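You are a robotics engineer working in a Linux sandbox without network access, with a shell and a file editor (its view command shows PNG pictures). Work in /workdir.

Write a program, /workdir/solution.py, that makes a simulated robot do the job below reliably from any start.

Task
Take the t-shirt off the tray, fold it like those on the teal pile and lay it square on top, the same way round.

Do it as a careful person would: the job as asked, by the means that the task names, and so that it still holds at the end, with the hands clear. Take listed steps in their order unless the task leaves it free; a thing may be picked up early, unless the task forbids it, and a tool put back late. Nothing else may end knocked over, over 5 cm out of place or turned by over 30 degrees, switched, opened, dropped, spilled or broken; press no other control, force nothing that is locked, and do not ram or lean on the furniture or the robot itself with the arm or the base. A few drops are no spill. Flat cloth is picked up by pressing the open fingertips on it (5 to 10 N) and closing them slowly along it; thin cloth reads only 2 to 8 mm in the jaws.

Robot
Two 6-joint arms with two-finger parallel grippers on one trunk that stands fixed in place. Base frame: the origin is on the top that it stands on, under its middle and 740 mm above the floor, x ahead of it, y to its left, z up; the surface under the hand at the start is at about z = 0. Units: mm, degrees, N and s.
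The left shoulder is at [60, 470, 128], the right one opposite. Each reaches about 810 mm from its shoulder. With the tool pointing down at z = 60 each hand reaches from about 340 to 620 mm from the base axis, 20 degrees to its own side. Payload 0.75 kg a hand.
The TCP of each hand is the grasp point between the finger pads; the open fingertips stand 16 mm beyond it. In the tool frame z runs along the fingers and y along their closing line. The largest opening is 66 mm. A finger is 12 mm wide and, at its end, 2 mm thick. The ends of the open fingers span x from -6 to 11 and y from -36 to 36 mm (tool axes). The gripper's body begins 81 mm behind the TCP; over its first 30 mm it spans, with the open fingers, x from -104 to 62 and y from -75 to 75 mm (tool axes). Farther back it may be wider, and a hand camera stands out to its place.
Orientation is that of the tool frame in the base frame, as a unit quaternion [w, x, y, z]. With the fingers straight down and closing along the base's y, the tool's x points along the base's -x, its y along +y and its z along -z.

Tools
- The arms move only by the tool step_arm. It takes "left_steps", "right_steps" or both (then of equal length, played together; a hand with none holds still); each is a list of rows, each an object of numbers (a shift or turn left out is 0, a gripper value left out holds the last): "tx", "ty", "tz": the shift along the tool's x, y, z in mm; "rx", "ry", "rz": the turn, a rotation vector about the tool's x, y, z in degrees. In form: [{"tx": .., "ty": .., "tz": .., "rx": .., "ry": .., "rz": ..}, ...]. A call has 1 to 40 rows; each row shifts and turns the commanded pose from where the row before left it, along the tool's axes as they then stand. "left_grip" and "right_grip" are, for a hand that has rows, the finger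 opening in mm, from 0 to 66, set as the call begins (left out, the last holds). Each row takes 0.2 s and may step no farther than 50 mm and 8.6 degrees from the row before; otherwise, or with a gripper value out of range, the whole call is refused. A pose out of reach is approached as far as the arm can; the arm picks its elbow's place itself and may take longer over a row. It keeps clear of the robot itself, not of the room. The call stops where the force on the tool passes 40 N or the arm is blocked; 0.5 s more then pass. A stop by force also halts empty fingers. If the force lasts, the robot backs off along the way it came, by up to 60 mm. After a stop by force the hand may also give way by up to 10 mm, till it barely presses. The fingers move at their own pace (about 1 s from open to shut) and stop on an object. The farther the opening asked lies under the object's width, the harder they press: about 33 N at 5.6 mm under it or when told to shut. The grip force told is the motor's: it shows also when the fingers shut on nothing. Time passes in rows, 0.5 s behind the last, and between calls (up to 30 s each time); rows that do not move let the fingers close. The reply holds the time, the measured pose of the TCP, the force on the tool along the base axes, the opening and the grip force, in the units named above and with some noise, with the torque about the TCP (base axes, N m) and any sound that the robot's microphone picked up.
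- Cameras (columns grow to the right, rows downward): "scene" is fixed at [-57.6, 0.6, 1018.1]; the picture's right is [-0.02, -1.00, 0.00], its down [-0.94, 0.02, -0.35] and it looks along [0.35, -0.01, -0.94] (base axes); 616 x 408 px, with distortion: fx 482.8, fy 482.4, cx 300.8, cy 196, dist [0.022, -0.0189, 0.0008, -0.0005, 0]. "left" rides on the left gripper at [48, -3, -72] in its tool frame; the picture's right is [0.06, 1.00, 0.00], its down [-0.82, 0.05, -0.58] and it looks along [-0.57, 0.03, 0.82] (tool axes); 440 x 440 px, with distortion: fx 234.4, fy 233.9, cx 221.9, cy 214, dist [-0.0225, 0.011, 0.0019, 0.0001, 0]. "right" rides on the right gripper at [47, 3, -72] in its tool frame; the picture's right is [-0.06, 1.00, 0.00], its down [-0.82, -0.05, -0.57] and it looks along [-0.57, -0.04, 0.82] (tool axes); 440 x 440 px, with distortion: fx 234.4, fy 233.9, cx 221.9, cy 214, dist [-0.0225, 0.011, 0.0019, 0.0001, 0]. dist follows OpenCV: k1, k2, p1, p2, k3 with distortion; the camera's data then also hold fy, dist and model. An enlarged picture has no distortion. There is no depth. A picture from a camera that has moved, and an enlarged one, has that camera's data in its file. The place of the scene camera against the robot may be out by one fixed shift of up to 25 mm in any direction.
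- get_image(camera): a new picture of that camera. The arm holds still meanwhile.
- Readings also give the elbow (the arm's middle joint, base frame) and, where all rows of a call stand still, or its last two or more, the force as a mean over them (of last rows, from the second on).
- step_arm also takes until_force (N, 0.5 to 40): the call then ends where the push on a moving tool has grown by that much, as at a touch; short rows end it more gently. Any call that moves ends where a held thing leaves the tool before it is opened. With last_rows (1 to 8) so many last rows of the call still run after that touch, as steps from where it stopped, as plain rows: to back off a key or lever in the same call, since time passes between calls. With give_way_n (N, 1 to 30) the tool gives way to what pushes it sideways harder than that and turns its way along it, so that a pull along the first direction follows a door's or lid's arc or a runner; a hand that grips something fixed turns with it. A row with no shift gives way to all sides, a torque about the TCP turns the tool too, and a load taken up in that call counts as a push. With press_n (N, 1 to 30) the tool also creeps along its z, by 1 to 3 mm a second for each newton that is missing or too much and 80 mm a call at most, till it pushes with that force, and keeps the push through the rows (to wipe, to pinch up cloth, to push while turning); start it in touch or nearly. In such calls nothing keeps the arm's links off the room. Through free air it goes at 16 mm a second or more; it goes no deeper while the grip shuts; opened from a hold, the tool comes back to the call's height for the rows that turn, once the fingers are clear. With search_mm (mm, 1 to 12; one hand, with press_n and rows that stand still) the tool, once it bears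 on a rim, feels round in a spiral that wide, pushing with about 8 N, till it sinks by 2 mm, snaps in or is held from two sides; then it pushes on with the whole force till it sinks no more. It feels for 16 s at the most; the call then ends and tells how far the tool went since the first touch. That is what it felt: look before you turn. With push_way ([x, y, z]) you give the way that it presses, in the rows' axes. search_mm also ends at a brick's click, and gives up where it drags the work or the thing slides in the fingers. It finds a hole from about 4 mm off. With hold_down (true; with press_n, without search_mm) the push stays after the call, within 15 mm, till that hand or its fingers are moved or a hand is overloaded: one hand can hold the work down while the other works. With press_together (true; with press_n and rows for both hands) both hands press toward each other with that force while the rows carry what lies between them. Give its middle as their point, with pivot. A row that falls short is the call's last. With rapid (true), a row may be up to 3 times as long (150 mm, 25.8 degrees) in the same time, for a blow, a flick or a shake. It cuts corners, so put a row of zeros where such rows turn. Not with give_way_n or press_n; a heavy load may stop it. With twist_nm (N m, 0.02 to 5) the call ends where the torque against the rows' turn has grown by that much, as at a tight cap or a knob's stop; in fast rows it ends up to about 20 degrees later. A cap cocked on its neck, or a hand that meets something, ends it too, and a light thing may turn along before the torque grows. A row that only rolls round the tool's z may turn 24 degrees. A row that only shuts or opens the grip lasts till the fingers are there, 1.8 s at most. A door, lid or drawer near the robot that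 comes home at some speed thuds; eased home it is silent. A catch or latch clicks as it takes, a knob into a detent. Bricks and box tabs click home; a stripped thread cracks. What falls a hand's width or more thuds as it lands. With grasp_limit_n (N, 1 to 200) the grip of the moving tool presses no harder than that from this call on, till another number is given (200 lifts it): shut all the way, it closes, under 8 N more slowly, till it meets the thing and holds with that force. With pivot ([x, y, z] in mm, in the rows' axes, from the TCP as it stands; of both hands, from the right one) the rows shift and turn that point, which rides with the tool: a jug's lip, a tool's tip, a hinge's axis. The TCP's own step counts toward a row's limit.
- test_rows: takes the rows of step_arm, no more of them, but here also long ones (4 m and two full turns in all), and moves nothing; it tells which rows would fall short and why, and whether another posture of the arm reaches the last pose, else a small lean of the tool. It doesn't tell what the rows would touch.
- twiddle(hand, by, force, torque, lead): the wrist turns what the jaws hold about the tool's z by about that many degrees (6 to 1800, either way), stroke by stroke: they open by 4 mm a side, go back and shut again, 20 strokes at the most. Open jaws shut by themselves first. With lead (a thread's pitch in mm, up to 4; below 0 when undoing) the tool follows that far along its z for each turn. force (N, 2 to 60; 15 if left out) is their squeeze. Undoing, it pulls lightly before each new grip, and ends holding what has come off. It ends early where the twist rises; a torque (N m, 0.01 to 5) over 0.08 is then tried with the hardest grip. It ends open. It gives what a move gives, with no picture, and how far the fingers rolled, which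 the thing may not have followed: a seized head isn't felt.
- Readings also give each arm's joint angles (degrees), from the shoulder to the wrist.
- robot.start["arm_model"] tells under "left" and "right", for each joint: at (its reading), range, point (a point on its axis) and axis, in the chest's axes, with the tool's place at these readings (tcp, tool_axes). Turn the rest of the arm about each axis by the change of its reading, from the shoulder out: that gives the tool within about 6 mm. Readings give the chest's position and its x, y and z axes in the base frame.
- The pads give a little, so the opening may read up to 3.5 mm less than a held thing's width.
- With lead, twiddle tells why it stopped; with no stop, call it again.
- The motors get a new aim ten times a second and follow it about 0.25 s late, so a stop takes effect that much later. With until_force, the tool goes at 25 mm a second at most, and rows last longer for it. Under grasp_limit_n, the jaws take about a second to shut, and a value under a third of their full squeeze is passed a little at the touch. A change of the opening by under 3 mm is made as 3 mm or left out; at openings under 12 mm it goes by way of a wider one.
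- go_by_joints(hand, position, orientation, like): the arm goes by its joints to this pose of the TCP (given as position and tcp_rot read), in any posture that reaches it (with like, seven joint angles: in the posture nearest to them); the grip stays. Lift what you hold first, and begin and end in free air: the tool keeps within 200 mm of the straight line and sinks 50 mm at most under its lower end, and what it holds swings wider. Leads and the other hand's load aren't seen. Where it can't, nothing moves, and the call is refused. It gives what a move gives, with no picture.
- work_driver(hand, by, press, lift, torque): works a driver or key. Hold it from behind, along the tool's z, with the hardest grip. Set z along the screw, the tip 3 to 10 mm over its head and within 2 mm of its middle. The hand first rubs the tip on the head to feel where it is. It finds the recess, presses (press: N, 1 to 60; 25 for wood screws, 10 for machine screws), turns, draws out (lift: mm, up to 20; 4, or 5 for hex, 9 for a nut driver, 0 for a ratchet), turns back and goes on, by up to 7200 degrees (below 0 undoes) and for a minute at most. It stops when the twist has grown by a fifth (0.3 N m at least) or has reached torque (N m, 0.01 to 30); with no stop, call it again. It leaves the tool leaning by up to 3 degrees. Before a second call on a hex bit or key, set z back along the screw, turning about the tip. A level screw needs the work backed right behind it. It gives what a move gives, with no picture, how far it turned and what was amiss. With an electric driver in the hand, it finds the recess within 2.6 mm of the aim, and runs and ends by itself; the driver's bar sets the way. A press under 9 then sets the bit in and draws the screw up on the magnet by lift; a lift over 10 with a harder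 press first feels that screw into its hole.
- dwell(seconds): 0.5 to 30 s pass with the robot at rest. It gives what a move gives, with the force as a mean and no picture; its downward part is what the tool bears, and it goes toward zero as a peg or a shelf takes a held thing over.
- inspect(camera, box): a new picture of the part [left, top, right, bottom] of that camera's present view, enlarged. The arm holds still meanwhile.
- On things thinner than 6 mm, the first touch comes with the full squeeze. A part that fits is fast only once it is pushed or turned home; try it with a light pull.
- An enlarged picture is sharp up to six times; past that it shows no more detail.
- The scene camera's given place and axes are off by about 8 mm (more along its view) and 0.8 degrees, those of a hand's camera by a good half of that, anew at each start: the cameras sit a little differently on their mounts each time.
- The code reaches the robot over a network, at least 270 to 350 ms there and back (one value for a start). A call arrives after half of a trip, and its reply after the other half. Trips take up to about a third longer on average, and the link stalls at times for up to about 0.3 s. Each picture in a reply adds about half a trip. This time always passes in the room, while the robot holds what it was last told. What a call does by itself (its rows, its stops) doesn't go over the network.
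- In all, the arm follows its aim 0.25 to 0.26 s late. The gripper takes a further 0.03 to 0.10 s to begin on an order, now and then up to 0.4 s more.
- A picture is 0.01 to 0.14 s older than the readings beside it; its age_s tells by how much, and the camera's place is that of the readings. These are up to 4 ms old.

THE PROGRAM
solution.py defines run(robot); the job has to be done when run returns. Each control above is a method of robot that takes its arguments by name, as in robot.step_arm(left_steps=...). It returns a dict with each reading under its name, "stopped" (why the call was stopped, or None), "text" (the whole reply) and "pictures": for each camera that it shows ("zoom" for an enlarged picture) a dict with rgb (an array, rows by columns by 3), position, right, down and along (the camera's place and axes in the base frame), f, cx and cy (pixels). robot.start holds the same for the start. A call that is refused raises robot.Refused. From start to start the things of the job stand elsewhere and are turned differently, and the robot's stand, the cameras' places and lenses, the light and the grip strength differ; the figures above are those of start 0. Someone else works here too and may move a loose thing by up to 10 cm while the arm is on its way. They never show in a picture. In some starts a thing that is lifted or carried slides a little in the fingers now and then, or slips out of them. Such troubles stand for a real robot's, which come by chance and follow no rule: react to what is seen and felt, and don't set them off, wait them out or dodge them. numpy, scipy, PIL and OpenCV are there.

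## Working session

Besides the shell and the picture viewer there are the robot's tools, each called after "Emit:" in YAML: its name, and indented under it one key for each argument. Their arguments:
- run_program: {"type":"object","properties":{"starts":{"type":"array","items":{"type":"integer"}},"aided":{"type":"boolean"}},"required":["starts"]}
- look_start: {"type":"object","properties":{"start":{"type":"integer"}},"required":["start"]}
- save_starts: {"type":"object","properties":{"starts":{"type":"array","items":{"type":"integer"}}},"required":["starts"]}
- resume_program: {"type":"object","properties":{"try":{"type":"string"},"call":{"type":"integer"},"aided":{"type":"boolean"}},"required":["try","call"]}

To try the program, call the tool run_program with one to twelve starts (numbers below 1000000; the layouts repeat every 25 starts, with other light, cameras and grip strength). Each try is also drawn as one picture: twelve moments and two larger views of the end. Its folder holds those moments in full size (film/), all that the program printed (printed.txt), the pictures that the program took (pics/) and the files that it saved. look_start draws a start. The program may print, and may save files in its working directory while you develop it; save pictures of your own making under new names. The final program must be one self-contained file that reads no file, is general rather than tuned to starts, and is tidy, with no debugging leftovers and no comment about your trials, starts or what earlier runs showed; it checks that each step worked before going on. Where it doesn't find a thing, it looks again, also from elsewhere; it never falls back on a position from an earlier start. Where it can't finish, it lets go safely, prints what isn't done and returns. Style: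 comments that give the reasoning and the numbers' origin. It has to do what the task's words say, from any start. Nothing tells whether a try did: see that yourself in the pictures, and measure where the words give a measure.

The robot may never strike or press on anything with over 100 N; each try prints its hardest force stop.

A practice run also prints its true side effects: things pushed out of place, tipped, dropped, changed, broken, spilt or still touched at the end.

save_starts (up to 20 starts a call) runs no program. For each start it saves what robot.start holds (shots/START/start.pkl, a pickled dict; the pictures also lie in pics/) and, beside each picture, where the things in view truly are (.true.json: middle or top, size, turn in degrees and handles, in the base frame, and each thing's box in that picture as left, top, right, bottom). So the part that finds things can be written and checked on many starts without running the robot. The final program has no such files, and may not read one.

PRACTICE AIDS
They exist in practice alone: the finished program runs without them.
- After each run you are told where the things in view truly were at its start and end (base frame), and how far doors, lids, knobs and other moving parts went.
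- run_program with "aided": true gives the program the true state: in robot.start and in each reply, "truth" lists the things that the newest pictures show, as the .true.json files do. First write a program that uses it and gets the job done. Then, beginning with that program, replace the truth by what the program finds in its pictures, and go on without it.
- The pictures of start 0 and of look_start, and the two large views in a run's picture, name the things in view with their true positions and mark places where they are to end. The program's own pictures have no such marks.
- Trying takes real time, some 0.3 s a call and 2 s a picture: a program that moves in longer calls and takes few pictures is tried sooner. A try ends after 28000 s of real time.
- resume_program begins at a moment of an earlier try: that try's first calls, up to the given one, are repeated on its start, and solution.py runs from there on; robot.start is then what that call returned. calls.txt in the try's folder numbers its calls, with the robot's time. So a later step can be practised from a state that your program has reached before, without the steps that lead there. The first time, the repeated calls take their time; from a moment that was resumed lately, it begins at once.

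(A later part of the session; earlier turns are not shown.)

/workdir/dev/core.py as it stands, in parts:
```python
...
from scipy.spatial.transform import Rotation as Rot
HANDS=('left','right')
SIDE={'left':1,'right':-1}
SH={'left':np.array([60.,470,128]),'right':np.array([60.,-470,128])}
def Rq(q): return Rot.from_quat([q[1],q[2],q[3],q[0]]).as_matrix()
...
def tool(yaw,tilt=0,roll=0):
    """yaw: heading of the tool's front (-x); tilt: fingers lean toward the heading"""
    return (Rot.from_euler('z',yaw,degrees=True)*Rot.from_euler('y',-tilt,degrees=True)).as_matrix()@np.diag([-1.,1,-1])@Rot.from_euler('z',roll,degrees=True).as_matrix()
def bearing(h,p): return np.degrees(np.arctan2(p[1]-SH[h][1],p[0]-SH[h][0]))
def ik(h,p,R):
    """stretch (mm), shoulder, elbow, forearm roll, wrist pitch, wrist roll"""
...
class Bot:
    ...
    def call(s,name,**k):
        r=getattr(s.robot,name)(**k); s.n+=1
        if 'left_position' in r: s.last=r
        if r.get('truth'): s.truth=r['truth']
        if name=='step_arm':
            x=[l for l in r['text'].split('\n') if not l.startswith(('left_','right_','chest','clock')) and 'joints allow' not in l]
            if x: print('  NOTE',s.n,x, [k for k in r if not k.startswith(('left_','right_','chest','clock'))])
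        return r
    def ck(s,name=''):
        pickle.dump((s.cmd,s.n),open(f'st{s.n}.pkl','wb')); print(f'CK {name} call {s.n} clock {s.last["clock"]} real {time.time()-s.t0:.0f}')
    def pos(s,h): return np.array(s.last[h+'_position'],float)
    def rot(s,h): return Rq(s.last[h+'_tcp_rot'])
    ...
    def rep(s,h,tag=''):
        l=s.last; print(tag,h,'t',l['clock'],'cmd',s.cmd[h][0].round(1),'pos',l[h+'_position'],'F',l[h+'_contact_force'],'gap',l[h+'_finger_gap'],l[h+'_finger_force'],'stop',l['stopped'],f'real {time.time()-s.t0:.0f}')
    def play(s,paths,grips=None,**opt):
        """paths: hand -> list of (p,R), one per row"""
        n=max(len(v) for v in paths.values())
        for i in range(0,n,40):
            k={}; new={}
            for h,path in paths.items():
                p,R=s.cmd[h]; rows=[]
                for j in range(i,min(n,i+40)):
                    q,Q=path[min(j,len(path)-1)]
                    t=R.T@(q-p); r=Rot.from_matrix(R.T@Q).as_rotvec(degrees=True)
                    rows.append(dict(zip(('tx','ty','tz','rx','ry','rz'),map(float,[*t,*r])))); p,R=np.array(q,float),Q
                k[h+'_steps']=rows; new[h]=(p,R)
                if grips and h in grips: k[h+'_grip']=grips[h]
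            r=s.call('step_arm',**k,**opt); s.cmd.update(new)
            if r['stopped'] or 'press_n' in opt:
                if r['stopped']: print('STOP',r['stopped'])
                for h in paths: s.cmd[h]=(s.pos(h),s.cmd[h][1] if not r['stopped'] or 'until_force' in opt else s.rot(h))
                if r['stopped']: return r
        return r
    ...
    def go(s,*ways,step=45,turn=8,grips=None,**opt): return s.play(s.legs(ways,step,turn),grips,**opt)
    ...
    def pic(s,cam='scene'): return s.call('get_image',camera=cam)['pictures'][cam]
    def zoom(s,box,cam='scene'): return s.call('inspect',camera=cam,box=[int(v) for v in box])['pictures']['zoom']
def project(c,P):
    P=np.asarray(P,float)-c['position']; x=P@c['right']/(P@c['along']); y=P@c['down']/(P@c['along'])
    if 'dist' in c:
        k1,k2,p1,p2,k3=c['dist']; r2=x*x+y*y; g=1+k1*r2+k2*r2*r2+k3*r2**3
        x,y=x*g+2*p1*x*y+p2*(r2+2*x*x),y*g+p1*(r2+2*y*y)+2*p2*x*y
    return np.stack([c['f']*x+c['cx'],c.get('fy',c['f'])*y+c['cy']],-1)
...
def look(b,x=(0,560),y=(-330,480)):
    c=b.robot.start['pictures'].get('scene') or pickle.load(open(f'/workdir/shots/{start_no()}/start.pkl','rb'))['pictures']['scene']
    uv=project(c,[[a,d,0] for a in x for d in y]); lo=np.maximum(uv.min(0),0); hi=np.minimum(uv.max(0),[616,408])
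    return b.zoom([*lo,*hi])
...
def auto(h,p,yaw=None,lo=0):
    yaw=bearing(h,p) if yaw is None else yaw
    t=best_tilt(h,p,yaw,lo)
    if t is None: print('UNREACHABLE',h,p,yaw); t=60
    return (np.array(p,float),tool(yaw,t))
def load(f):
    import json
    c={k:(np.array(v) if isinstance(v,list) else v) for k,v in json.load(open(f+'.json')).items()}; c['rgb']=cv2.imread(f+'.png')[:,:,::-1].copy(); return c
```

Emit:
run_program:
  starts: [13,18,28,22,3,9]
  aided: true

```text
start 13: the program ran to its end; ended at 40 s after 41 calls; force stops 0; side effects: none; picture: runs/010_start13/film.png
truly, at the start (base frame, mm): teal t-shirt middle [297.0, -231.0, 32.0], its own corners (two of the hem, then the upper outer ends) [[406.0, -260.0, 6.0], [286.0, -172.0, 5.0], [291.0, -190.0, 24.0], [348.0, -304.0, 5.0]], the middle of its top edge [226.0, -225.0, 9.0], 21% lying open; folded teal t-shirt middle [321.0, 583.0, 31.0], turned 91.0 degrees; folded teal t-shirt middle [313.0, 578.0, 10.0], turned 89.0 degrees; laundry tray middle [295.0, -232.0, 11.0], turned 102.0 degrees
truly, at the end (base frame, mm): teal t-shirt middle [297.0, -231.0, 32.0], its own corners (two of the hem, then the upper outer ends) [[406.0, -260.0, 6.0], [286.0, -172.0, 5.0], [291.0, -190.0, 24.0], [348.0, -304.0, 5.0]], the middle of its top edge [226.0, -225.0, 9.0], 21% lying open
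 at its end (1 is at the shoulder); short by 19.0 mm and 3.0 degrees)'] ['stopped', 'text', 'right hand out of reach, approached as far as the arm can', "left joints allow a turn about the tool's z of", "right joints allow a turn about the tool's z of", 'truth', 'pictures']
 left t 27.8 cmd [300. 330.  30.] pos [295.8, 330.5, 169.0] F [-5.3, -0.2, -2.8] gap 0.0 26.1 stop None real 23
 right t 27.8 cmd [200.  60.  30.] pos [190.1, 40.6, 165.6] F [-3.6, -8.2, -3.2] gap 0.0 22.9 stop None real 23
  NOTE 27 ['right hand out of reach, approached as far as the arm can: row 8 (row 8: joint 4, 6 at its end (1 is at the shoulder); short by 21.0 mm and 3.0 degrees)'] ['stopped', 'text', 'right hand out of reach, approached as far as the arm can', "left joints allow a turn about the tool's z of", "right joints allow a turn about the tool's z of", 'truth', 'pictures']
 left t 31.9 cmd [450. 380.  30.] pos [416.4, 369.3, 309.6] F [-8.5, -1.0, -7.0] gap 0.0 25.5 stop None real 27
 right t 31.9 cmd [420.  90.  30.] pos [351.0, 66.0, 298.6] F [-7.8, -13.2, -8.2] gap 0.0 23.2 stop None real 27
  NOTE 32 ['right hand out of reach, approached as far as the arm can: row 2 (row 2: joint 4, 6 at its end (1 is at the shoulder); short by 36.0 mm and 1.0 degrees)'] ['stopped', 'text', 'right hand out of reach, approached as far as the arm can', "left joints allow a turn about the tool's z of", "right joints allow a turn about the tool's z of", 'truth', 'pictures']
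 left t 34.9 cmd [420.  60.  30.] pos [417.2, 369.7, 378.6] F [-9.5, 0.5, -9.0] gap 0.0 26.2 stop None real 31
 right t 34.9 cmd [ 150. -330.  150.] pos [353.5, 65.3, 333.5] F [-7.3, -12.8, -8.9] gap 0.0 23.4 stop None real 31
  NOTE 37 ['left hand out of reach, approached as far as the arm can: row 2 (row 2: joint 5 at its end (1 is at the shoulder); short by 20.0 mm and 0.0 degrees)', 'right hand out of reach, approached as far as the arm can: row 2 (row 2: joint 4, 6 at its end (1 is at the shoulder); short by 7.0 mm and 0.0 degrees)'] ['stopped', 'text', 'left hand out of reach, approached as far as the arm can', 'right hand out of reach, approached as far as the arm can', "left joints allow a turn about the tool's z of", "right joints allow a turn about the tool's z of", 'truth', 'pictures']
 left t 37.9 cmd [150.  60.  30.] pos [418.9, 361.3, 430.8] F [-11.5, 1.4, -12.0] gap 0.0 26.0 stop None real 35
 right t 37.9 cmd [ 150. -330.  150.] pos [353.6, 65.6, 337.7] F [-3.0, -4.8, -1.3] gap 0.0 23.3 stop None real 35

start 18: the program ran to its end; ended at 41 s after 41 calls; force stops 0; side effects: none; picture: runs/010_start18/film.png
truly, at the start (base frame, mm): teal t-shirt middle [297.0, -144.0, 32.0], its own corners (two of the hem, then the upper outer ends) [[401.0, -189.0, 6.0], [295.0, -84.0, 5.0], [297.0, -103.0, 24.0], [337.0, -224.0, 5.0]], the middle of its top edge [228.0, -128.0, 9.0], 21% lying open; folded teal t-shirt middle [321.0, 583.0, 31.0], turned 91.0 degrees; folded teal t-shirt middle [313.0, 578.0, 10.0], turned 89.0 degrees; laundry tray middle [295.0, -145.0, 11.0], turned 93.0 degrees
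truly, at the end (base frame, mm): teal t-shirt middle [297.0, -144.0, 32.0], its own corners (two of the hem, then the upper outer ends) [[401.0, -189.0, 6.0], [295.0, -84.0, 5.0], [297.0, -103.0, 24.0], [337.0, -224.0, 5.0]], the middle of its top edge [228.0, -128.0, 9.0], 21% lying open
, 6 at its end (1 is at the shoulder); short by 18.0 mm and 2.0 degrees)'] ['stopped', 'text', 'right hand out of reach, approached as far as the arm can', "left joints allow a turn about the tool's z of", "right joints allow a turn about the tool's z of", 'truth', 'pictures']
 left t 28.2 cmd [300. 330.  30.] pos [294.6, 328.9, 309.6] F [-5.0, 0.3, -4.5] gap 0.0 25.7 stop None real 23
 right t 28.2 cmd [200.  60.  30.] pos [198.8, 35.2, 277.2] F [-3.0, -8.5, -3.7] gap 0.0 24.3 stop None real 23
  NOTE 27 ['right hand out of reach, approached as far as the arm can: row 3 (row 3: joint 4, 6 at its end (1 is at the shoulder); short by 24.0 mm and 1.0 degrees)'] ['stopped', 'text', 'right hand out of reach, approached as far as the arm can', "left joints allow a turn about the tool's z of", "right joints allow a turn about the tool's z of", 'truth', 'pictures']
 left t 31.8 cmd [450. 380.  30.] pos [297.6, 331.0, 413.0] F [-5.3, 1.5, -8.2] gap 0.0 25.8 stop None real 27
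 right t 31.8 cmd [420.  90.  30.] pos [202.4, 35.8, 359.7] F [-3.5, -10.4, -7.2] gap 0.0 23.6 stop None real 27
  NOTE 32 ['left hand out of reach, approached as far as the arm can: row 2 (row 2: joint 5 at its end (1 is at the shoulder); short by 16.0 mm and 0.0 degrees)', 'right hand out of reach, approached as far as the arm can: row 2 (row 2: joint 4, 6 at its end (1 is at the shoulder); short by 13.0 mm and 1.0 degrees)'] ['stopped', 'text', 'left hand out of reach, approached as far as the arm can', 'right hand out of reach, approached as far as the arm can', "left joints allow a turn about the tool's z of", "right joints allow a turn about the tool's z of", 'truth', 'pictures']
 left t 35.4 cmd [420.  60.  30.] pos [297.9, 323.3, 468.2] F [-5.6, 2.2, -11.1] gap 0.0 25.5 stop None real 31
 right t 35.4 cmd [ 150. -330.  150.] pos [208.3, 33.5, 417.6] F [-4.3, -11.5, -11.6] gap 0.0 24.1 stop None real 31
  NOTE 37 ['left hand out of reach, approached as far as the arm can: row 1 (row 1: joint 5 at its end (1 is at the shoulder); short by 35.0 mm and 0.0 degrees)'] ['stopped', 'text', 'left hand out of reach, approached as far as the arm can', "left joints allow a turn about the tool's z of", "right joints allow a turn about the tool's z of", 'truth', 'pictures']
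 left t 38.5 cmd [150.  60.  30.] pos [298.5, 323.1, 469.2] F [-6.7, 2.2, -13.3] gap 0.0 26.1 stop None real 35
 right t 38.5 cmd [ 150. -330.  150.] pos [209.2, 35.0, 420.9] F [-4.3, -11.6, -11.4] gap 0.0 23.6 stop None real 35

start 28: the program ran to its end; ended at 42 s after 41 calls; force stops 0; side effects: none; picture: runs/010_start28/film.png
truly, at the start (base frame, mm): teal t-shirt middle [271.0, -178.0, 32.0], its own corners (two of the hem, then the upper outer ends) [[347.0, -262.0, 6.0], [294.0, -122.0, 5.0], [288.0, -141.0, 24.0], [274.0, -267.0, 5.0]], the middle of its top edge [215.0, -134.0, 9.0], 21% lying open; folded teal t-shirt middle [321.0, 583.0, 31.0], turned 91.0 degrees; folded teal t-shirt middle [313.0, 578.0, 10.0], turned 89.0 degrees; laundry tray middle [268.0, -178.0, 11.0], turned 69.0 degrees
truly, at the end (base frame, mm): teal t-shirt middle [271.0, -178.0, 32.0], its own corners (two of the hem, then the upper outer ends) [[347.0, -262.0, 6.0], [294.0, -122.0, 5.0], [288.0, -141.0, 24.0], [274.0, -267.0, 5.0]], the middle of its top edge [215.0, -134.0, 9.0], 21% lying open; laundry tray middle [268.0, -178.0, 11.0], turned 69.0 degrees
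at its end (1 is at the shoulder); short by 19.0 mm and 3.0 degrees)'] ['stopped', 'text', 'right hand out of reach, approached as far as the arm can', "left joints allow a turn about the tool's z of", "right joints allow a turn about the tool's z of", 'truth', 'pictures']
 left t 28.9 cmd [300. 330.  30.] pos [296.8, 327.8, 169.1] F [-6.0, 1.0, -3.5] gap 0.0 25.9 stop None real 23
 right t 28.9 cmd [200.  60.  30.] pos [189.6, 40.6, 164.6] F [-4.0, -8.5, -1.0] gap 0.0 26.3 stop None real 23
  NOTE 27 ['right hand out of reach, approached as far as the arm can: row 8 (row 8: joint 4, 6 at its end (1 is at the shoulder); short by 21.0 mm and 3.0 degrees)'] ['stopped', 'text', 'right hand out of reach, approached as far as the arm can', "left joints allow a turn about the tool's z of", "right joints allow a turn about the tool's z of", 'truth', 'pictures']
 left t 33.3 cmd [450. 380.  30.] pos [416.7, 369.0, 310.4] F [-7.7, -0.6, -7.6] gap 0.0 25.8 stop None real 27
 right t 33.3 cmd [420.  90.  30.] pos [351.2, 65.5, 299.8] F [-7.7, -11.6, -7.7] gap 0.0 25.6 stop None real 27
  NOTE 32 ['right hand out of reach, approached as far as the arm can: row 1 (row 1: joint 4, 6 at its end (1 is at the shoulder); short by 11.0 mm and 1.0 degrees)'] ['stopped', 'text', 'right hand out of reach, approached as far as the arm can', "left joints allow a turn about the tool's z of", "right joints allow a turn about the tool's z of", 'truth', 'pictures']
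 left t 36.6 cmd [420.  60.  30.] pos [418.6, 369.4, 346.8] F [-8.9, -0.6, -7.8] gap 0.0 26.2 stop None real 31
 right t 36.6 cmd [ 150. -330.  150.] pos [352.3, 66.0, 324.4] F [-7.8, -12.5, -9.0] gap 0.0 25.9 stop None real 31
  NOTE 37 ['left hand out of reach, approached as far as the arm can: row 3 (row 3: joint 5 at its end (1 is at the shoulder); short by 18.0 mm and 0.0 degrees)', 'right hand out of reach, approached as far as the arm can: row 3 (row 3: joint 4, 6 at its end (1 is at the shoulder); short by 6.0 mm and 0.0 degrees)'] ['stopped', 'text', 'left hand out of reach, approached as far as the arm can', 'right hand out of reach, approached as far as the arm can', "left joints allow a turn about the tool's z of", "right joints allow a turn about the tool's z of", 'truth', 'pictures']
 left t 40.0 cmd [150.  60.  30.] pos [417.4, 352.2, 432.7] F [-10.1, 1.7, -11.8] gap 0.0 26.2 stop None real 35
 right t 40.0 cmd [ 150. -330.  150.] pos [354.5, 67.1, 332.4] F [-6.8, -10.6, -6.1] gap 0.0 26.3 stop None real 35

start 22: the program ran to its end; ended at 40 s after 41 calls; force stops 0; side effects: none; picture: runs/010_start22/film.png
truly, at the start (base frame, mm): teal t-shirt middle [306.0, -166.0, 32.0], its own corners (two of the hem, then the upper outer ends) [[411.0, -208.0, 6.0], [303.0, -106.0, 5.0], [306.0, -125.0, 24.0], [348.0, -245.0, 5.0]], the middle of its top edge [237.0, -151.0, 9.0], 21% lying open; folded teal t-shirt middle [321.0, 583.0, 31.0], turned 91.0 degrees; folded teal t-shirt middle [313.0, 578.0, 10.0], turned 89.0 degrees; laundry tray middle [304.0, -167.0, 11.0], turned 95.0 degrees
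truly, at the end (base frame, mm): teal t-shirt middle [306.0, -166.0, 32.0], its own corners (two of the hem, then the upper outer ends) [[411.0, -208.0, 6.0], [303.0, -106.0, 5.0], [306.0, -125.0, 24.0], [348.0, -245.0, 5.0]], the middle of its top edge [237.0, -151.0, 9.0], 21% lying open; laundry tray middle [304.0, -167.0, 11.0], turned 95.0 degrees
 None real 18
 right t 24.0 cmd [120. -60.  60.] pos [122.5, -61.9, 62.8] F [0.6, 1.5, 3.5] gap 0.0 23.2 stop None real 18
  NOTE 22 ['right hand out of reach, approached as far as the arm can: row 9 (row 9: joint 4, 6 at its end (1 is at the shoulder); short by 9.0 mm and 2.0 degrees)'] ['stopped', 'text', 'right hand out of reach, approached as far as the arm can', "left joints allow a turn about the tool's z of", "right joints allow a turn about the tool's z of", 'truth', 'pictures']
 left t 28.5 cmd [300. 330.  30.] pos [296.8, 331.6, 169.0] F [-5.3, 1.0, -3.0] gap 0.0 26.1 stop None real 23
 right t 28.5 cmd [200.  60.  30.] pos [195.8, 48.7, 163.8] F [-2.9, -8.6, -2.0] gap 0.0 23.3 stop None real 23
  NOTE 27 ['right hand out of reach, approached as far as the arm can: row 4 (row 4: joint 4, 6 at its end (1 is at the shoulder); short by 35.0 mm and 1.0 degrees)'] ['stopped', 'text', 'right hand out of reach, approached as far as the arm can', "left joints allow a turn about the tool's z of", "right joints allow a turn about the tool's z of", 'truth', 'pictures']
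 left t 31.9 cmd [450. 380.  30.] pos [300.0, 331.7, 306.8] F [-4.7, 0.5, -3.4] gap 0.0 25.5 stop None real 26
 right t 31.9 cmd [420.  90.  30.] pos [200.3, 53.8, 250.7] F [-0.7, -0.1, -4.5] gap 0.0 23.0 stop None real 26
  NOTE 32 ['right hand out of reach, approached as far as the arm can: row 4 (row 4: joint 4, 6 at its end (1 is at the shoulder); short by 36.0 mm and 1.0 degrees)'] ['stopped', 'text', 'right hand out of reach, approached as far as the arm can', "left joints allow a turn about the tool's z of", "right joints allow a turn about the tool's z of", 'truth', 'pictures']
 left t 35.4 cmd [420.  60.  30.] pos [297.8, 319.5, 448.5] F [-4.5, 2.0, -10.1] gap 0.0 25.4 stop None real 30
 right t 35.4 cmd [ 150. -330.  150.] pos [205.8, 44.7, 373.7] F [-3.7, -10.6, -10.9] gap 0.0 23.4 stop None real 30
  NOTE 37 ['left hand out of reach, approached as far as the arm can: row 1 (row 1: joint 5 at its end (1 is at the shoulder); short by 13.0 mm and 0.0 degrees)'] ['stopped', 'text', 'left hand out of reach, approached as far as the arm can', "left joints allow a turn about the tool's z of", "right joints allow a turn about the tool's z of", 'truth', 'pictures']
 left t 38.3 cmd [150.  60.  30.] pos [298.3, 313.9, 470.9] F [-6.4, 3.0, -11.3] gap 0.0 25.8 stop None real 34
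 right t 38.3 cmd [ 150. -330.  150.] pos [206.4, 46.2, 378.4] F [-4.3, -12.4, -9.4] gap 0.0 23.4 stop None real 34

start 3: the program ran to its end; ended at 44 s after 41 calls; force stops 0; side effects: none; picture: runs/010_start3/film.png
truly, at the start (base frame, mm): teal t-shirt middle [271.0, -178.0, 32.0], its own corners (two of the hem, then the upper outer ends) [[347.0, -262.0, 6.0], [294.0, -122.0, 5.0], [288.0, -141.0, 24.0], [274.0, -267.0, 5.0]], the middle of its top edge [215.0, -134.0, 9.0], 21% lying open; folded teal t-shirt middle [321.0, 583.0, 31.0], turned 91.0 degrees; folded teal t-shirt middle [313.0, 578.0, 10.0], turned 89.0 degrees; laundry tray middle [268.0, -178.0, 11.0], turned 69.0 degrees
truly, at the end (base frame, mm): teal t-shirt middle [271.0, -178.0, 32.0], its own corners (two of the hem, then the upper outer ends) [[347.0, -262.0, 6.0], [294.0, -122.0, 5.0], [288.0, -141.0, 24.0], [274.0, -267.0, 5.0]], the middle of its top edge [215.0, -134.0, 9.0], 21% lying open
p None real 20
 right t 25.0 cmd [120. -60.  60.] pos [122.8, -60.7, 60.7] F [0.1, -1.4, 2.4] gap 0.0 22.8 stop None real 20
  NOTE 22 ['right hand out of reach, approached as far as the arm can: row 9 (row 9: joint 4, 6 at its end (1 is at the shoulder); short by 9.0 mm and 2.0 degrees)'] ['stopped', 'text', 'right hand out of reach, approached as far as the arm can', "left joints allow a turn about the tool's z of", "right joints allow a turn about the tool's z of", 'truth', 'pictures']
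 left t 29.9 cmd [300. 330.  30.] pos [297.8, 330.6, 168.5] F [-6.1, 0.7, -2.7] gap 0.0 24.5 stop None real 24
 right t 29.9 cmd [200.  60.  30.] pos [196.5, 49.1, 164.4] F [-2.7, -9.5, -1.4] gap 0.0 23.7 stop None real 24
  NOTE 27 ['right hand out of reach, approached as far as the arm can: row 4 (row 4: joint 4, 6 at its end (1 is at the shoulder); short by 23.0 mm and 1.0 degrees)'] ['stopped', 'text', 'right hand out of reach, approached as far as the arm can', "left joints allow a turn about the tool's z of", "right joints allow a turn about the tool's z of", 'truth', 'pictures']
 left t 33.9 cmd [450. 380.  30.] pos [299.8, 331.1, 306.7] F [-4.1, 1.3, -5.0] gap 0.0 24.4 stop None real 28
 right t 33.9 cmd [420.  90.  30.] pos [202.8, 53.6, 261.1] F [-0.3, -0.4, -4.9] gap 0.0 23.0 stop None real 28
  NOTE 32 ['right hand out of reach, approached as far as the arm can: row 3 (row 3: joint 4, 6 at its end (1 is at the shoulder); short by 12.0 mm and 1.0 degrees)'] ['stopped', 'text', 'right hand out of reach, approached as far as the arm can', "left joints allow a turn about the tool's z of", "right joints allow a turn about the tool's z of", 'truth', 'pictures']
 left t 37.6 cmd [420.  60.  30.] pos [297.8, 323.4, 412.2] F [-5.1, 1.6, -8.4] gap 0.0 24.1 stop None real 32
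 right t 37.6 cmd [ 150. -330.  150.] pos [206.3, 48.4, 373.0] F [-3.5, -11.5, -9.2] gap 0.0 23.4 stop None real 32
  NOTE 37 ['left hand out of reach, approached as far as the arm can: row 2 (row 2: joint 5 at its end (1 is at the shoulder); short by 10.0 mm and 0.0 degrees)'] ['stopped', 'text', 'left hand out of reach, approached as far as the arm can', "left joints allow a turn about the tool's z of", "right joints allow a turn about the tool's z of", 'truth', 'pictures']
 left t 41.1 cmd [150.  60.  30.] pos [298.3, 305.7, 471.8] F [-6.5, 3.1, -13.0] gap 0.0 23.8 stop None real 36
 right t 41.1 cmd [ 150. -330.  150.] pos [207.2, 51.6, 383.2] F [-3.8, -12.1, -9.5] gap 0.0 23.3 stop None real 36

start 9: the program ran to its end; ended at 42 s after 41 calls; force stops 0; side effects: none; picture: runs/010_start9/film.png
truly, at the start (base frame, mm): teal t-shirt middle [264.0, -205.0, 32.0], its own corners (two of the hem, then the upper outer ends) [[371.0, -240.0, 6.0], [257.0, -145.0, 5.0], [261.0, -164.0, 24.0], [310.0, -281.0, 5.0]], the middle of its top edge [194.0, -194.0, 9.0], 21% lying open; folded teal t-shirt middle [321.0, 583.0, 31.0], turned 91.0 degrees; folded teal t-shirt middle [313.0, 578.0, 10.0], turned 89.0 degrees; laundry tray middle [262.0, -206.0, 11.0], turned 98.0 degrees
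truly, at the end (base frame, mm): teal t-shirt middle [264.0, -205.0, 32.0], its own corners (two of the hem, then the upper outer ends) [[371.0, -240.0, 6.0], [257.0, -145.0, 5.0], [261.0, -164.0, 24.0], [310.0, -281.0, 5.0]], the middle of its top edge [194.0, -194.0, 9.0], 21% lying open
op None real 19
 right t 24.5 cmd [120. -60.  60.] pos [122.8, -59.0, 62.2] F [1.3, 1.2, 3.8] gap 0.0 25.8 stop None real 19
  NOTE 22 ['right hand out of reach, approached as far as the arm can: row 9 (row 9: joint 4, 6 at its end (1 is at the shoulder); short by 10.0 mm and 2.0 degrees)'] ['stopped', 'text', 'right hand out of reach, approached as far as the arm can', "left joints allow a turn about the tool's z of", "right joints allow a turn about the tool's z of", 'truth', 'pictures']
 left t 29.2 cmd [300. 330.  30.] pos [296.6, 330.0, 169.8] F [-5.4, 0.7, -3.3] gap 0.0 25.8 stop None real 23
 right t 29.2 cmd [200.  60.  30.] pos [195.3, 48.9, 166.5] F [-2.9, -8.8, -0.8] gap 0.0 25.6 stop None real 23
  NOTE 27 ['right hand out of reach, approached as far as the arm can: row 4 (row 4: joint 4, 6 at its end (1 is at the shoulder); short by 24.0 mm and 1.0 degrees)'] ['stopped', 'text', 'right hand out of reach, approached as far as the arm can', "left joints allow a turn about the tool's z of", "right joints allow a turn about the tool's z of", 'truth', 'pictures']
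 left t 33.0 cmd [450. 380.  30.] pos [300.7, 330.1, 304.2] F [-2.3, 0.2, -5.2] gap 0.0 25.9 stop None real 27
 right t 33.0 cmd [420.  90.  30.] pos [200.7, 53.9, 263.0] F [-0.6, -1.2, -4.7] gap 0.0 25.7 stop None real 27
  NOTE 32 ['right hand out of reach, approached as far as the arm can: row 3 (row 3: joint 4, 6 at its end (1 is at the shoulder); short by 12.0 mm and 1.0 degrees)'] ['stopped', 'text', 'right hand out of reach, approached as far as the arm can', "left joints allow a turn about the tool's z of", "right joints allow a turn about the tool's z of", 'truth', 'pictures']
 left t 36.5 cmd [420.  60.  30.] pos [298.2, 320.8, 413.3] F [-5.0, 2.0, -7.8] gap 0.0 25.8 stop None real 31
 right t 36.5 cmd [ 150. -330.  150.] pos [204.9, 46.0, 376.1] F [-3.2, -9.8, -8.3] gap 0.0 26.0 stop None real 31
  NOTE 37 ['left hand out of reach, approached as far as the arm can: row 2 (row 2: joint 5 at its end (1 is at the shoulder); short by 9.0 mm and 0.0 degrees)'] ['stopped', 'text', 'left hand out of reach, approached as far as the arm can', "left joints allow a turn about the tool's z of", "right joints allow a turn about the tool's z of", 'truth', 'pictures']
 left t 39.8 cmd [150.  60.  30.] pos [298.1, 304.4, 471.9] F [-6.2, 2.2, -11.7] gap 0.0 26.2 stop None real 35
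 right t 39.8 cmd [ 150. -330.  150.] pos [206.3, 50.9, 385.1] F [-4.2, -11.8, -10.5] gap 0.0 25.4 stop None real 35
```

```bash
cd /workdir; grep NOTE runs/010_start3/printed.txt | cut -c1-170 | head -3; python3 - <<'E'
import sys; sys.path.insert(0,'/workdir/dev')
from core import *
P=lambda h,x,y,z,t,yaw=None:(np.array([x,y,z],float),tool(bearing(h,[x,y]) if yaw is None else yaw,t))
for r in [(440,-400,40,40),(440,-400,170,40),(440,-400,150,70),(440,-400,170,25,90),(440,-400,40,25,90),(120,-60,170,40),(120,-60,60,40),(200,60,170,40)]:
    k=ik('right',*P('right',*r)); print(r,{a:round(float(v)) for a,v in k.items() if a!='elbow'})
ims=[]
for s in (13,18,28,3):
    out=pickle.load(open(f'runs/010_start{s}/cal.pkl','rb')); row=[]
    for h,p,R,z,hc in out[:8]:
        im=z['rgb'].copy(); u=project(z,p+16*R[:,2]); cv2.drawMarker(im,tuple(int(v) for v in u),(255,0,0),0,20,2)
        row.append(cv2.resize(im,(231,154),interpolation=cv2.INTER_AREA))
    ims.append(np.hstack(row))
cv2.imwrite('v.png',np.vstack(ims)[:,:,::-1])
E
```

```text
  NOTE 22 ['right hand out of reach, approached as far as the arm can: row 9 (row 9: joint 4, 6 at its end (1 is at the shoulder); short by 9.0 mm and 2.0 degrees)'] ['st
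  NOTE 27 ['right hand out of reach, approached as far as the arm can: row 4 (row 4: joint 4, 6 at its end (1 is at the shoulder); short by 23.0 mm and 1.0 degrees)'] ['s
  NOTE 32 ['right hand out of reach, approached as far as the arm can: row 3 (row 3: joint 4, 6 at its end (1 is at the shoulder); short by 12.0 mm and 1.0 degrees)'] ['s
(440, -400, 40, 40) {'d': 266, 'j1': 10, 'j2': 2, 'j5': 180, 'j6': 1, 'j7': 180}
(440, -400, 170, 40) {'d': 323, 'j1': 10, 'j2': -15, 'j5': 0, 'j6': 28, 'j7': 0}
(440, -400, 150, 70) {'d': 218, 'j1': 10, 'j2': -13, 'j5': 180, 'j6': 26, 'j7': -180}
(440, -400, 170, 25, 90) {'d': 441, 'j1': -2, 'j2': 6, 'j5': 26, 'j6': 79, 'j7': -98}
(440, -400, 40, 25, 90) {'d': 392, 'j1': -2, 'j2': 16, 'j5': 30, 'j6': 58, 'j7': -109}
(120, -60, 170, 40) {'d': 346, 'j1': 82, 'j2': -10, 'j5': 0, 'j6': 28, 'j7': 0}
(120, -60, 60, 40) {'d': 298, 'j1': 82, 'j2': 3, 'j5': 0, 'j6': 5, 'j7': 0}
(200, 60, 170, 40) {'d': 463, 'j1': 75, 'j2': 14, 'j5': 0, 'j6': 34, 'j7': 0}
```

View /workdir/v.png

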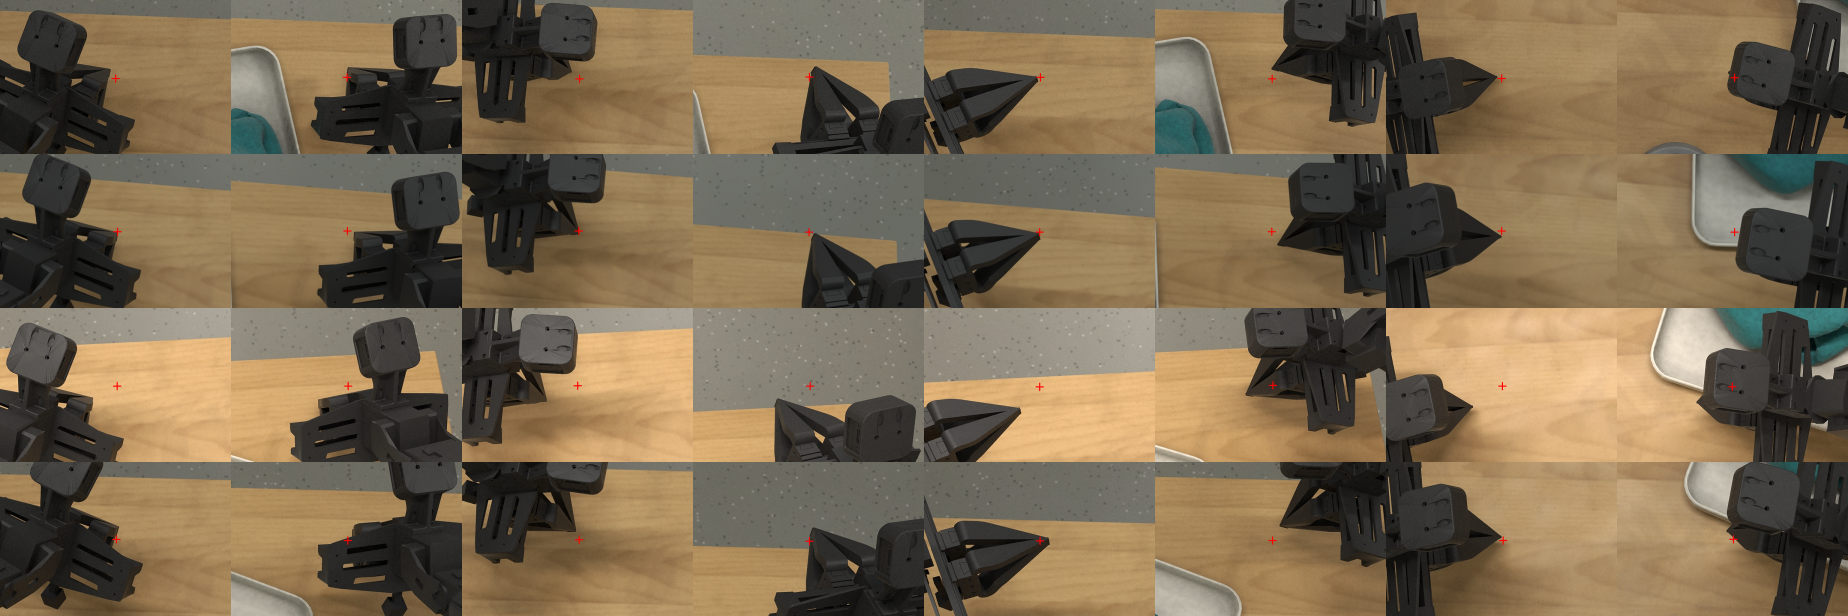

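```bash
cd /workdir; python3 - <<'E'
s=open('dev/core.py').read()
s=s.replace("HANDS=('left','right')","""HANDS=('left','right')
def log(*a):
    with open('log.txt','a') as f: print(*a,file=f)""")
s=s.replace("print('  NOTE',s.n,x, [k for k in r if not k.startswith(('left_','right_','chest','clock'))])","log('  NOTE',s.n,x)")
s=s.replace("print(f'CK","log(f'CK").replace("l=s.last; print(","l=s.last; log(").replace("if r['stopped']: print('STOP',r['stopped'])","pass").replace("print('UNREACH","log('UNREACH")
s=s.replace("""            if r['stopped'] or 'press_n' in opt:""","""            if 'out of reach' in r['text']:
                for h in paths: s.cmd[h]=(s.pos(h),s.rot(h))
                return r
            if r['stopped'] or 'press_n' in opt:""")
open('dev/core.py','w').write(s)
E
cat > dev/calposes.py <<'E'
from core import *
L=[(430,330,40,45,-90),(330,280,40,45,-90),(430,200,40,45,-80),(230,180,40,45,-110),(430,120,90,70,-90),(330,120,40,45,-100),(460,300,100,70,-90),(330,250,200,70,-90)]
R=[(400,-300,150,45,90),(330,-280,150,45,90),(430,-200,150,45,80),(230,-180,150,45,110),(430,-120,150,70,90),(330,-120,150,45,100),(440,-300,150,70,90),(330,-250,200,70,90)]
P=lambda h,x,y,z,t,yaw:(np.array([x,y,z],float),tool(yaw,t))
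E
cat > solution.py <<'E'
import sys; sys.path.insert(0,'/workdir/dev')
from calposes import *
def run(robot):
    b=Bot(robot); c=robot.start['pictures']['scene']; out=[]
    z0=look(b,(80,500),(-380,40))
    for l,r in zip(L,R):
        b.go({'left':P('left',*l),'right':P('right',*r)},{'rows':2},grips={'left':0,'right':0})
        b.rep('left'); b.rep('right')
        for h in HANDS:
            tip=b.pos(h)+16*b.rot(h)[:,2]; u=project(c,tip)
            z=b.zoom([u[0]-52,u[1]-35,u[0]+52,u[1]+35]); out.append((h,b.pos(h),b.rot(h),z,b.pic(h)))
    pickle.dump((z0,out),open('cal.pkl','wb'))
E
cd dev; python3 -c "
from calposes import *
for h,Q in (('left',L),('right',R)):
  for r in Q: k=ik(h,*P(h,*r)); print(r,{a:round(float(v)) for a,v in k.items() if a!='elbow'})"
```

```text
(430, 330, 40, 45, -90) {'d': 374, 'j1': 0, 'j2': 19, 'j5': -54, 'j6': 60, 'j7': 125}
(330, 280, 40, 45, -90) {'d': 279, 'j1': -10, 'j2': 6, 'j5': -65, 'j6': 50, 'j7': 129}
(430, 200, 40, 45, -80) {'d': 373, 'j1': -21, 'j2': 19, 'j5': -68, 'j6': 41, 'j7': 111}
(230, 180, 40, 45, -110) {'d': 274, 'j1': -36, 'j2': 5, 'j5': -68, 'j6': 47, 'j7': 128}
(430, 120, 90, 70, -90) {'d': 405, 'j1': -24, 'j2': 27, 'j5': -91, 'j6': 59, 'j7': 131}
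(330, 120, 40, 45, -100) {'d': 366, 'j1': -36, 'j2': 18, 'j5': -66, 'j6': 44, 'j7': 114}
(460, 300, 100, 70, -90) {'d': 402, 'j1': 3, 'j2': 25, 'j5': -74, 'j6': 78, 'j7': 132}
(330, 250, 200, 70, -90) {'d': 306, 'j1': -7, 'j2': -7, 'j5': -76, 'j6': 74, 'j7': 120}
(400, -300, 150, 45, 90) {'d': 378, 'j1': 5, 'j2': 2, 'j5': 49, 'j6': 68, 'j7': -106}
(330, -280, 150, 45, 90) {'d': 319, 'j1': 10, 'j2': -9, 'j5': 51, 'j6': 64, 'j7': -105}
(430, -200, 150, 45, 80) {'d': 404, 'j1': 21, 'j2': 7, 'j5': 51, 'j6': 51, 'j7': -88}
(230, -180, 150, 45, 110) {'d': 315, 'j1': 36, 'j2': -10, 'j5': 52, 'j6': 60, 'j7': -101}
(430, -120, 150, 70, 90) {'d': 414, 'j1': 24, 'j2': 20, 'j5': 86, 'j6': 60, 'j7': -120}
(330, -120, 150, 45, 100) {'d': 397, 'j1': 36, 'j2': 6, 'j5': 51, 'j6': 55, 'j7': -92}
(440, -300, 150, 70, 90) {'d': 391, 'j1': -3, 'j2': 16, 'j5': 72, 'j6': 80, 'j7': -126}
(330, -250, 200, 70, 90) {'d': 306, 'j1': 7, 'j2': -7, 'j5': 76, 'j6': 74, 'j7': -120}
```

Emit:
run_program:
  starts: [13,18,28,22,3,9,1,7,12,15,21,24]
  aided: true

```text
start 13: the program ran to its end; ended at 33 s after 41 calls; force stops 0; side effects: none; picture: runs/011_start13/film.png
truly, at the start (base frame, mm): teal t-shirt middle [297.0, -231.0, 32.0], its own corners (two of the hem, then the upper outer ends) [[406.0, -260.0, 6.0], [286.0, -172.0, 5.0], [291.0, -190.0, 24.0], [348.0, -304.0, 5.0]], the middle of its top edge [226.0, -225.0, 9.0], 21% lying open; folded teal t-shirt middle [321.0, 583.0, 31.0], turned 91.0 degrees; folded teal t-shirt middle [313.0, 578.0, 10.0], turned 89.0 degrees; laundry tray middle [295.0, -232.0, 11.0], turned 102.0 degrees
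truly, at the end (base frame, mm): teal t-shirt middle [297.0, -231.0, 32.0], its own corners (two of the hem, then the upper outer ends) [[406.0, -260.0, 6.0], [286.0, -172.0, 5.0], [291.0, -190.0, 24.0], [348.0, -304.0, 5.0]], the middle of its top edge [226.0, -225.0, 9.0], 21% lying open; laundry tray middle [295.0, -232.0, 11.0], turned 102.0 degrees; folded teal t-shirt middle [321.0, 583.0, 31.0], turned 91.0 degrees; folded teal t-shirt middle [313.0, 578.0, 10.0], turned 89.0 degrees

start 18: the program ran to its end; ended at 36 s after 41 calls; force stops 0; side effects: none; picture: runs/011_start18/film.png
truly, at the start (base frame, mm): teal t-shirt middle [297.0, -144.0, 32.0], its own corners (two of the hem, then the upper outer ends) [[401.0, -189.0, 6.0], [295.0, -84.0, 5.0], [297.0, -103.0, 24.0], [337.0, -224.0, 5.0]], the middle of its top edge [228.0, -128.0, 9.0], 21% lying open; folded teal t-shirt middle [321.0, 583.0, 31.0], turned 91.0 degrees; folded teal t-shirt middle [313.0, 578.0, 10.0], turned 89.0 degrees; laundry tray middle [295.0, -145.0, 11.0], turned 93.0 degrees
truly, at the end (base frame, mm): teal t-shirt middle [297.0, -144.0, 32.0], its own corners (two of the hem, then the upper outer ends) [[401.0, -189.0, 6.0], [295.0, -84.0, 5.0], [297.0, -103.0, 24.0], [337.0, -224.0, 5.0]], the middle of its top edge [228.0, -128.0, 9.0], 21% lying open; laundry tray middle [295.0, -145.0, 11.0], turned 93.0 degrees; folded teal t-shirt middle [321.0, 583.0, 31.0], turned 91.0 degrees; folded teal t-shirt middle [313.0, 578.0, 10.0], turned 89.0 degrees

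start 28: the program ran to its end; ended at 35 s after 41 calls; force stops 0; side effects: none; picture: runs/011_start28/film.png
truly, at the start (base frame, mm): teal t-shirt middle [271.0, -178.0, 32.0], its own corners (two of the hem, then the upper outer ends) [[347.0, -262.0, 6.0], [294.0, -122.0, 5.0], [288.0, -141.0, 24.0], [274.0, -267.0, 5.0]], the middle of its top edge [215.0, -134.0, 9.0], 21% lying open; folded teal t-shirt middle [321.0, 583.0, 31.0], turned 91.0 degrees; folded teal t-shirt middle [313.0, 578.0, 10.0], turned 89.0 degrees; laundry tray middle [268.0, -178.0, 11.0], turned 69.0 degrees
truly, at the end (base frame, mm): teal t-shirt middle [271.0, -178.0, 32.0], its own corners (two of the hem, then the upper outer ends) [[347.0, -262.0, 6.0], [294.0, -122.0, 5.0], [288.0, -141.0, 24.0], [274.0, -267.0, 5.0]], the middle of its top edge [215.0, -134.0, 9.0], 21% lying open; laundry tray middle [268.0, -178.0, 11.0], turned 69.0 degrees; folded teal t-shirt middle [321.0, 583.0, 31.0], turned 91.0 degrees; folded teal t-shirt middle [313.0, 578.0, 10.0], turned 89.0 degrees

start 22: the program ran to its end; ended at 34 s after 41 calls; force stops 0; side effects: none; picture: runs/011_start22/film.png
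truly, at the start (base frame, mm): teal t-shirt middle [306.0, -166.0, 32.0], its own corners (two of the hem, then the upper outer ends) [[411.0, -208.0, 6.0], [303.0, -106.0, 5.0], [306.0, -125.0, 24.0], [348.0, -245.0, 5.0]], the middle of its top edge [237.0, -151.0, 9.0], 21% lying open; folded teal t-shirt middle [321.0, 583.0, 31.0], turned 91.0 degrees; folded teal t-shirt middle [313.0, 578.0, 10.0], turned 89.0 degrees; laundry tray middle [304.0, -167.0, 11.0], turned 95.0 degrees
truly, at the end (base frame, mm): teal t-shirt middle [306.0, -166.0, 32.0], its own corners (two of the hem, then the upper outer ends) [[411.0, -208.0, 6.0], [303.0, -106.0, 5.0], [306.0, -125.0, 24.0], [348.0, -245.0, 5.0]], the middle of its top edge [237.0, -151.0, 9.0], 21% lying open; laundry tray middle [304.0, -167.0, 11.0], turned 95.0 degrees; folded teal t-shirt middle [321.0, 583.0, 31.0], turned 91.0 degrees; folded teal t-shirt middle [313.0, 578.0, 10.0], turned 89.0 degrees

start 3: the program ran to its end; ended at 37 s after 41 calls; force stops 0; side effects: none; picture: runs/011_start3/film.png
truly, at the start (base frame, mm): teal t-shirt middle [271.0, -178.0, 32.0], its own corners (two of the hem, then the upper outer ends) [[347.0, -262.0, 6.0], [294.0, -122.0, 5.0], [288.0, -141.0, 24.0], [274.0, -267.0, 5.0]], the middle of its top edge [215.0, -134.0, 9.0], 21% lying open; folded teal t-shirt middle [321.0, 583.0, 31.0], turned 91.0 degrees; folded teal t-shirt middle [313.0, 578.0, 10.0], turned 89.0 degrees; laundry tray middle [268.0, -178.0, 11.0], turned 69.0 degrees
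truly, at the end (base frame, mm): teal t-shirt middle [271.0, -178.0, 32.0], its own corners (two of the hem, then the upper outer ends) [[347.0, -262.0, 6.0], [294.0, -122.0, 5.0], [288.0, -141.0, 24.0], [274.0, -267.0, 5.0]], the middle of its top edge [215.0, -134.0, 9.0], 21% lying open; laundry tray middle [268.0, -178.0, 11.0], turned 69.0 degrees; folded teal t-shirt middle [321.0, 583.0, 31.0], turned 91.0 degrees; folded teal t-shirt middle [313.0, 578.0, 10.0], turned 89.0 degrees

start 9: the program ran to its end; ended at 36 s after 41 calls; force stops 0; side effects: none; picture: runs/011_start9/film.png
truly, at the start (base frame, mm): teal t-shirt middle [264.0, -205.0, 32.0], its own corners (two of the hem, then the upper outer ends) [[371.0, -240.0, 6.0], [257.0, -145.0, 5.0], [261.0, -164.0, 24.0], [310.0, -281.0, 5.0]], the middle of its top edge [194.0, -194.0, 9.0], 21% lying open; folded teal t-shirt middle [321.0, 583.0, 31.0], turned 91.0 degrees; folded teal t-shirt middle [313.0, 578.0, 10.0], turned 89.0 degrees; laundry tray middle [262.0, -206.0, 11.0], turned 98.0 degrees
truly, at the end (base frame, mm): teal t-shirt middle [264.0, -205.0, 32.0], its own corners (two of the hem, then the upper outer ends) [[371.0, -240.0, 6.0], [257.0, -145.0, 5.0], [261.0, -164.0, 24.0], [310.0, -281.0, 5.0]], the middle of its top edge [194.0, -194.0, 9.0], 21% lying open; laundry tray middle [262.0, -206.0, 11.0], turned 98.0 degrees; folded teal t-shirt middle [321.0, 583.0, 31.0], turned 91.0 degrees; folded teal t-shirt middle [313.0, 578.0, 10.0], turned 89.0 degrees

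start 1: the program ran to its end; ended at 33 s after 41 calls; force stops 0; side effects: none; picture: runs/011_start1/film.png
truly, at the start (base frame, mm): teal t-shirt middle [311.0, -200.0, 32.0], its own corners (two of the hem, then the upper outer ends) [[416.0, -242.0, 6.0], [308.0, -139.0, 5.0], [311.0, -158.0, 24.0], [353.0, -278.0, 5.0]], the middle of its top edge [242.0, -184.0, 9.0], 21% lying open; folded teal t-shirt middle [321.0, 583.0, 31.0], turned 91.0 degrees; folded teal t-shirt middle [313.0, 578.0, 10.0], turned 89.0 degrees; laundry tray middle [309.0, -200.0, 11.0], turned 95.0 degrees
truly, at the end (base frame, mm): teal t-shirt middle [311.0, -200.0, 32.0], its own corners (two of the hem, then the upper outer ends) [[416.0, -242.0, 6.0], [308.0, -139.0, 5.0], [311.0, -158.0, 24.0], [353.0, -278.0, 5.0]], the middle of its top edge [242.0, -184.0, 9.0], 21% lying open; laundry tray middle [309.0, -200.0, 11.0], turned 95.0 degrees; folded teal t-shirt middle [321.0, 583.0, 31.0], turned 91.0 degrees; folded teal t-shirt middle [313.0, 578.0, 10.0], turned 89.0 degrees

start 7: the program ran to its end; ended at 35 s after 41 calls; force stops 0; side effects: none; picture: runs/011_start7/film.png
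truly, at the start (base frame, mm): teal t-shirt middle [265.0, -204.0, 32.0], its own corners (two of the hem, then the upper outer ends) [[339.0, -289.0, 6.0], [290.0, -148.0, 5.0], [284.0, -167.0, 24.0], [266.0, -293.0, 5.0]], the middle of its top edge [211.0, -158.0, 9.0], 21% lying open; folded teal t-shirt middle [321.0, 583.0, 31.0], turned 91.0 degrees; folded teal t-shirt middle [313.0, 578.0, 10.0], turned 89.0 degrees; laundry tray middle [263.0, -203.0, 11.0], turned 67.0 degrees
truly, at the end (base frame, mm): teal t-shirt middle [265.0, -204.0, 32.0], its own corners (two of the hem, then the upper outer ends) [[339.0, -289.0, 6.0], [290.0, -148.0, 5.0], [284.0, -167.0, 24.0], [266.0, -293.0, 5.0]], the middle of its top edge [211.0, -158.0, 9.0], 21% lying open; laundry tray middle [263.0, -203.0, 11.0], turned 67.0 degrees; folded teal t-shirt middle [321.0, 583.0, 31.0], turned 91.0 degrees; folded teal t-shirt middle [313.0, 578.0, 10.0], turned 89.0 degrees

start 12: the program ran to its end; ended at 33 s after 41 calls; force stops 0; side effects: none; picture: runs/011_start12/film.png
truly, at the start (base frame, mm): teal t-shirt middle [299.0, -127.0, 32.0], its own corners (two of the hem, then the upper outer ends) [[411.0, -143.0, 6.0], [282.0, -69.0, 5.0], [289.0, -87.0, 24.0], [358.0, -194.0, 5.0]], the middle of its top edge [228.0, -129.0, 9.0], 21% lying open; folded teal t-shirt middle [321.0, 583.0, 31.0], turned 91.0 degrees; folded teal t-shirt middle [313.0, 578.0, 10.0], turned 89.0 degrees
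truly, at the end (base frame, mm): teal t-shirt middle [299.0, -127.0, 32.0], its own corners (two of the hem, then the upper outer ends) [[411.0, -143.0, 6.0], [282.0, -69.0, 5.0], [289.0, -87.0, 24.0], [358.0, -194.0, 5.0]], the middle of its top edge [228.0, -129.0, 9.0], 21% lying open; laundry tray middle [297.0, -128.0, 11.0], turned 108.0 degrees; folded teal t-shirt middle [321.0, 583.0, 31.0], turned 91.0 degrees; folded teal t-shirt middle [313.0, 578.0, 10.0], turned 89.0 degrees

start 15: the program ran to its end; ended at 33 s after 41 calls; force stops 0; side effects: none; picture: runs/011_start15/film.png
truly, at the start (base frame, mm): teal t-shirt middle [272.0, -146.0, 32.0], its own corners (two of the hem, then the upper outer ends) [[367.0, -206.0, 6.0], [280.0, -86.0, 5.0], [279.0, -105.0, 24.0], [298.0, -231.0, 5.0]], the middle of its top edge [207.0, -118.0, 9.0], 21% lying open; folded teal t-shirt middle [321.0, 583.0, 31.0], turned 91.0 degrees; folded teal t-shirt middle [313.0, 578.0, 10.0], turned 89.0 degrees; laundry tray middle [270.0, -146.0, 11.0], turned 84.0 degrees
truly, at the end (base frame, mm): teal t-shirt middle [272.0, -146.0, 32.0], its own corners (two of the hem, then the upper outer ends) [[367.0, -206.0, 6.0], [280.0, -86.0, 5.0], [279.0, -105.0, 24.0], [298.0, -231.0, 5.0]], the middle of its top edge [207.0, -118.0, 9.0], 21% lying open; laundry tray middle [270.0, -146.0, 11.0], turned 84.0 degrees; folded teal t-shirt middle [321.0, 583.0, 31.0], turned 91.0 degrees; folded teal t-shirt middle [313.0, 578.0, 10.0], turned 89.0 degrees

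start 21: the program ran to its end; ended at 36 s after 41 calls; force stops 0; side effects: none; picture: runs/011_start21/film.png
truly, at the start (base frame, mm): teal t-shirt middle [262.0, -160.0, 32.0], its own corners (two of the hem, then the upper outer ends) [[372.0, -182.0, 6.0], [247.0, -101.0, 5.0], [253.0, -119.0, 24.0], [316.0, -230.0, 5.0]], the middle of its top edge [190.0, -157.0, 9.0], 21% lying open; folded teal t-shirt middle [321.0, 583.0, 31.0], turned 91.0 degrees; folded teal t-shirt middle [313.0, 578.0, 10.0], turned 89.0 degrees; laundry tray middle [259.0, -161.0, 11.0], turned 105.0 degrees
truly, at the end (base frame, mm): teal t-shirt middle [262.0, -160.0, 32.0], its own corners (two of the hem, then the upper outer ends) [[372.0, -182.0, 6.0], [247.0, -101.0, 5.0], [253.0, -119.0, 24.0], [316.0, -230.0, 5.0]], the middle of its top edge [190.0, -157.0, 9.0], 21% lying open; laundry tray middle [259.0, -161.0, 11.0], turned 105.0 degrees; folded teal t-shirt middle [321.0, 583.0, 31.0], turned 91.0 degrees; folded teal t-shirt middle [313.0, 578.0, 10.0], turned 89.0 degrees

start 24: the program ran to its end; ended at 35 s after 41 calls; force stops 0; side effects: none; picture: runs/011_start24/film.png
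truly, at the start (base frame, mm): teal t-shirt middle [275.0, -197.0, 32.0], its own corners (two of the hem, then the upper outer ends) [[371.0, -257.0, 6.0], [283.0, -137.0, 5.0], [282.0, -156.0, 24.0], [303.0, -282.0, 5.0]], the middle of its top edge [210.0, -170.0, 9.0], 21% lying open; folded teal t-shirt middle [321.0, 583.0, 31.0], turned 91.0 degrees; folded teal t-shirt middle [313.0, 578.0, 10.0], turned 89.0 degrees; laundry tray middle [273.0, -197.0, 11.0], turned 85.0 degrees
truly, at the end (base frame, mm): teal t-shirt middle [275.0, -197.0, 32.0], its own corners (two of the hem, then the upper outer ends) [[371.0, -257.0, 6.0], [283.0, -137.0, 5.0], [282.0, -156.0, 24.0], [303.0, -282.0, 5.0]], the middle of its top edge [210.0, -170.0, 9.0], 21% lying open; laundry tray middle [273.0, -197.0, 11.0], turned 85.0 degrees; folded teal t-shirt middle [321.0, 583.0, 31.0], turned 91.0 degrees; folded teal t-shirt middle [313.0, 578.0, 10.0], turned 89.0 degrees
```

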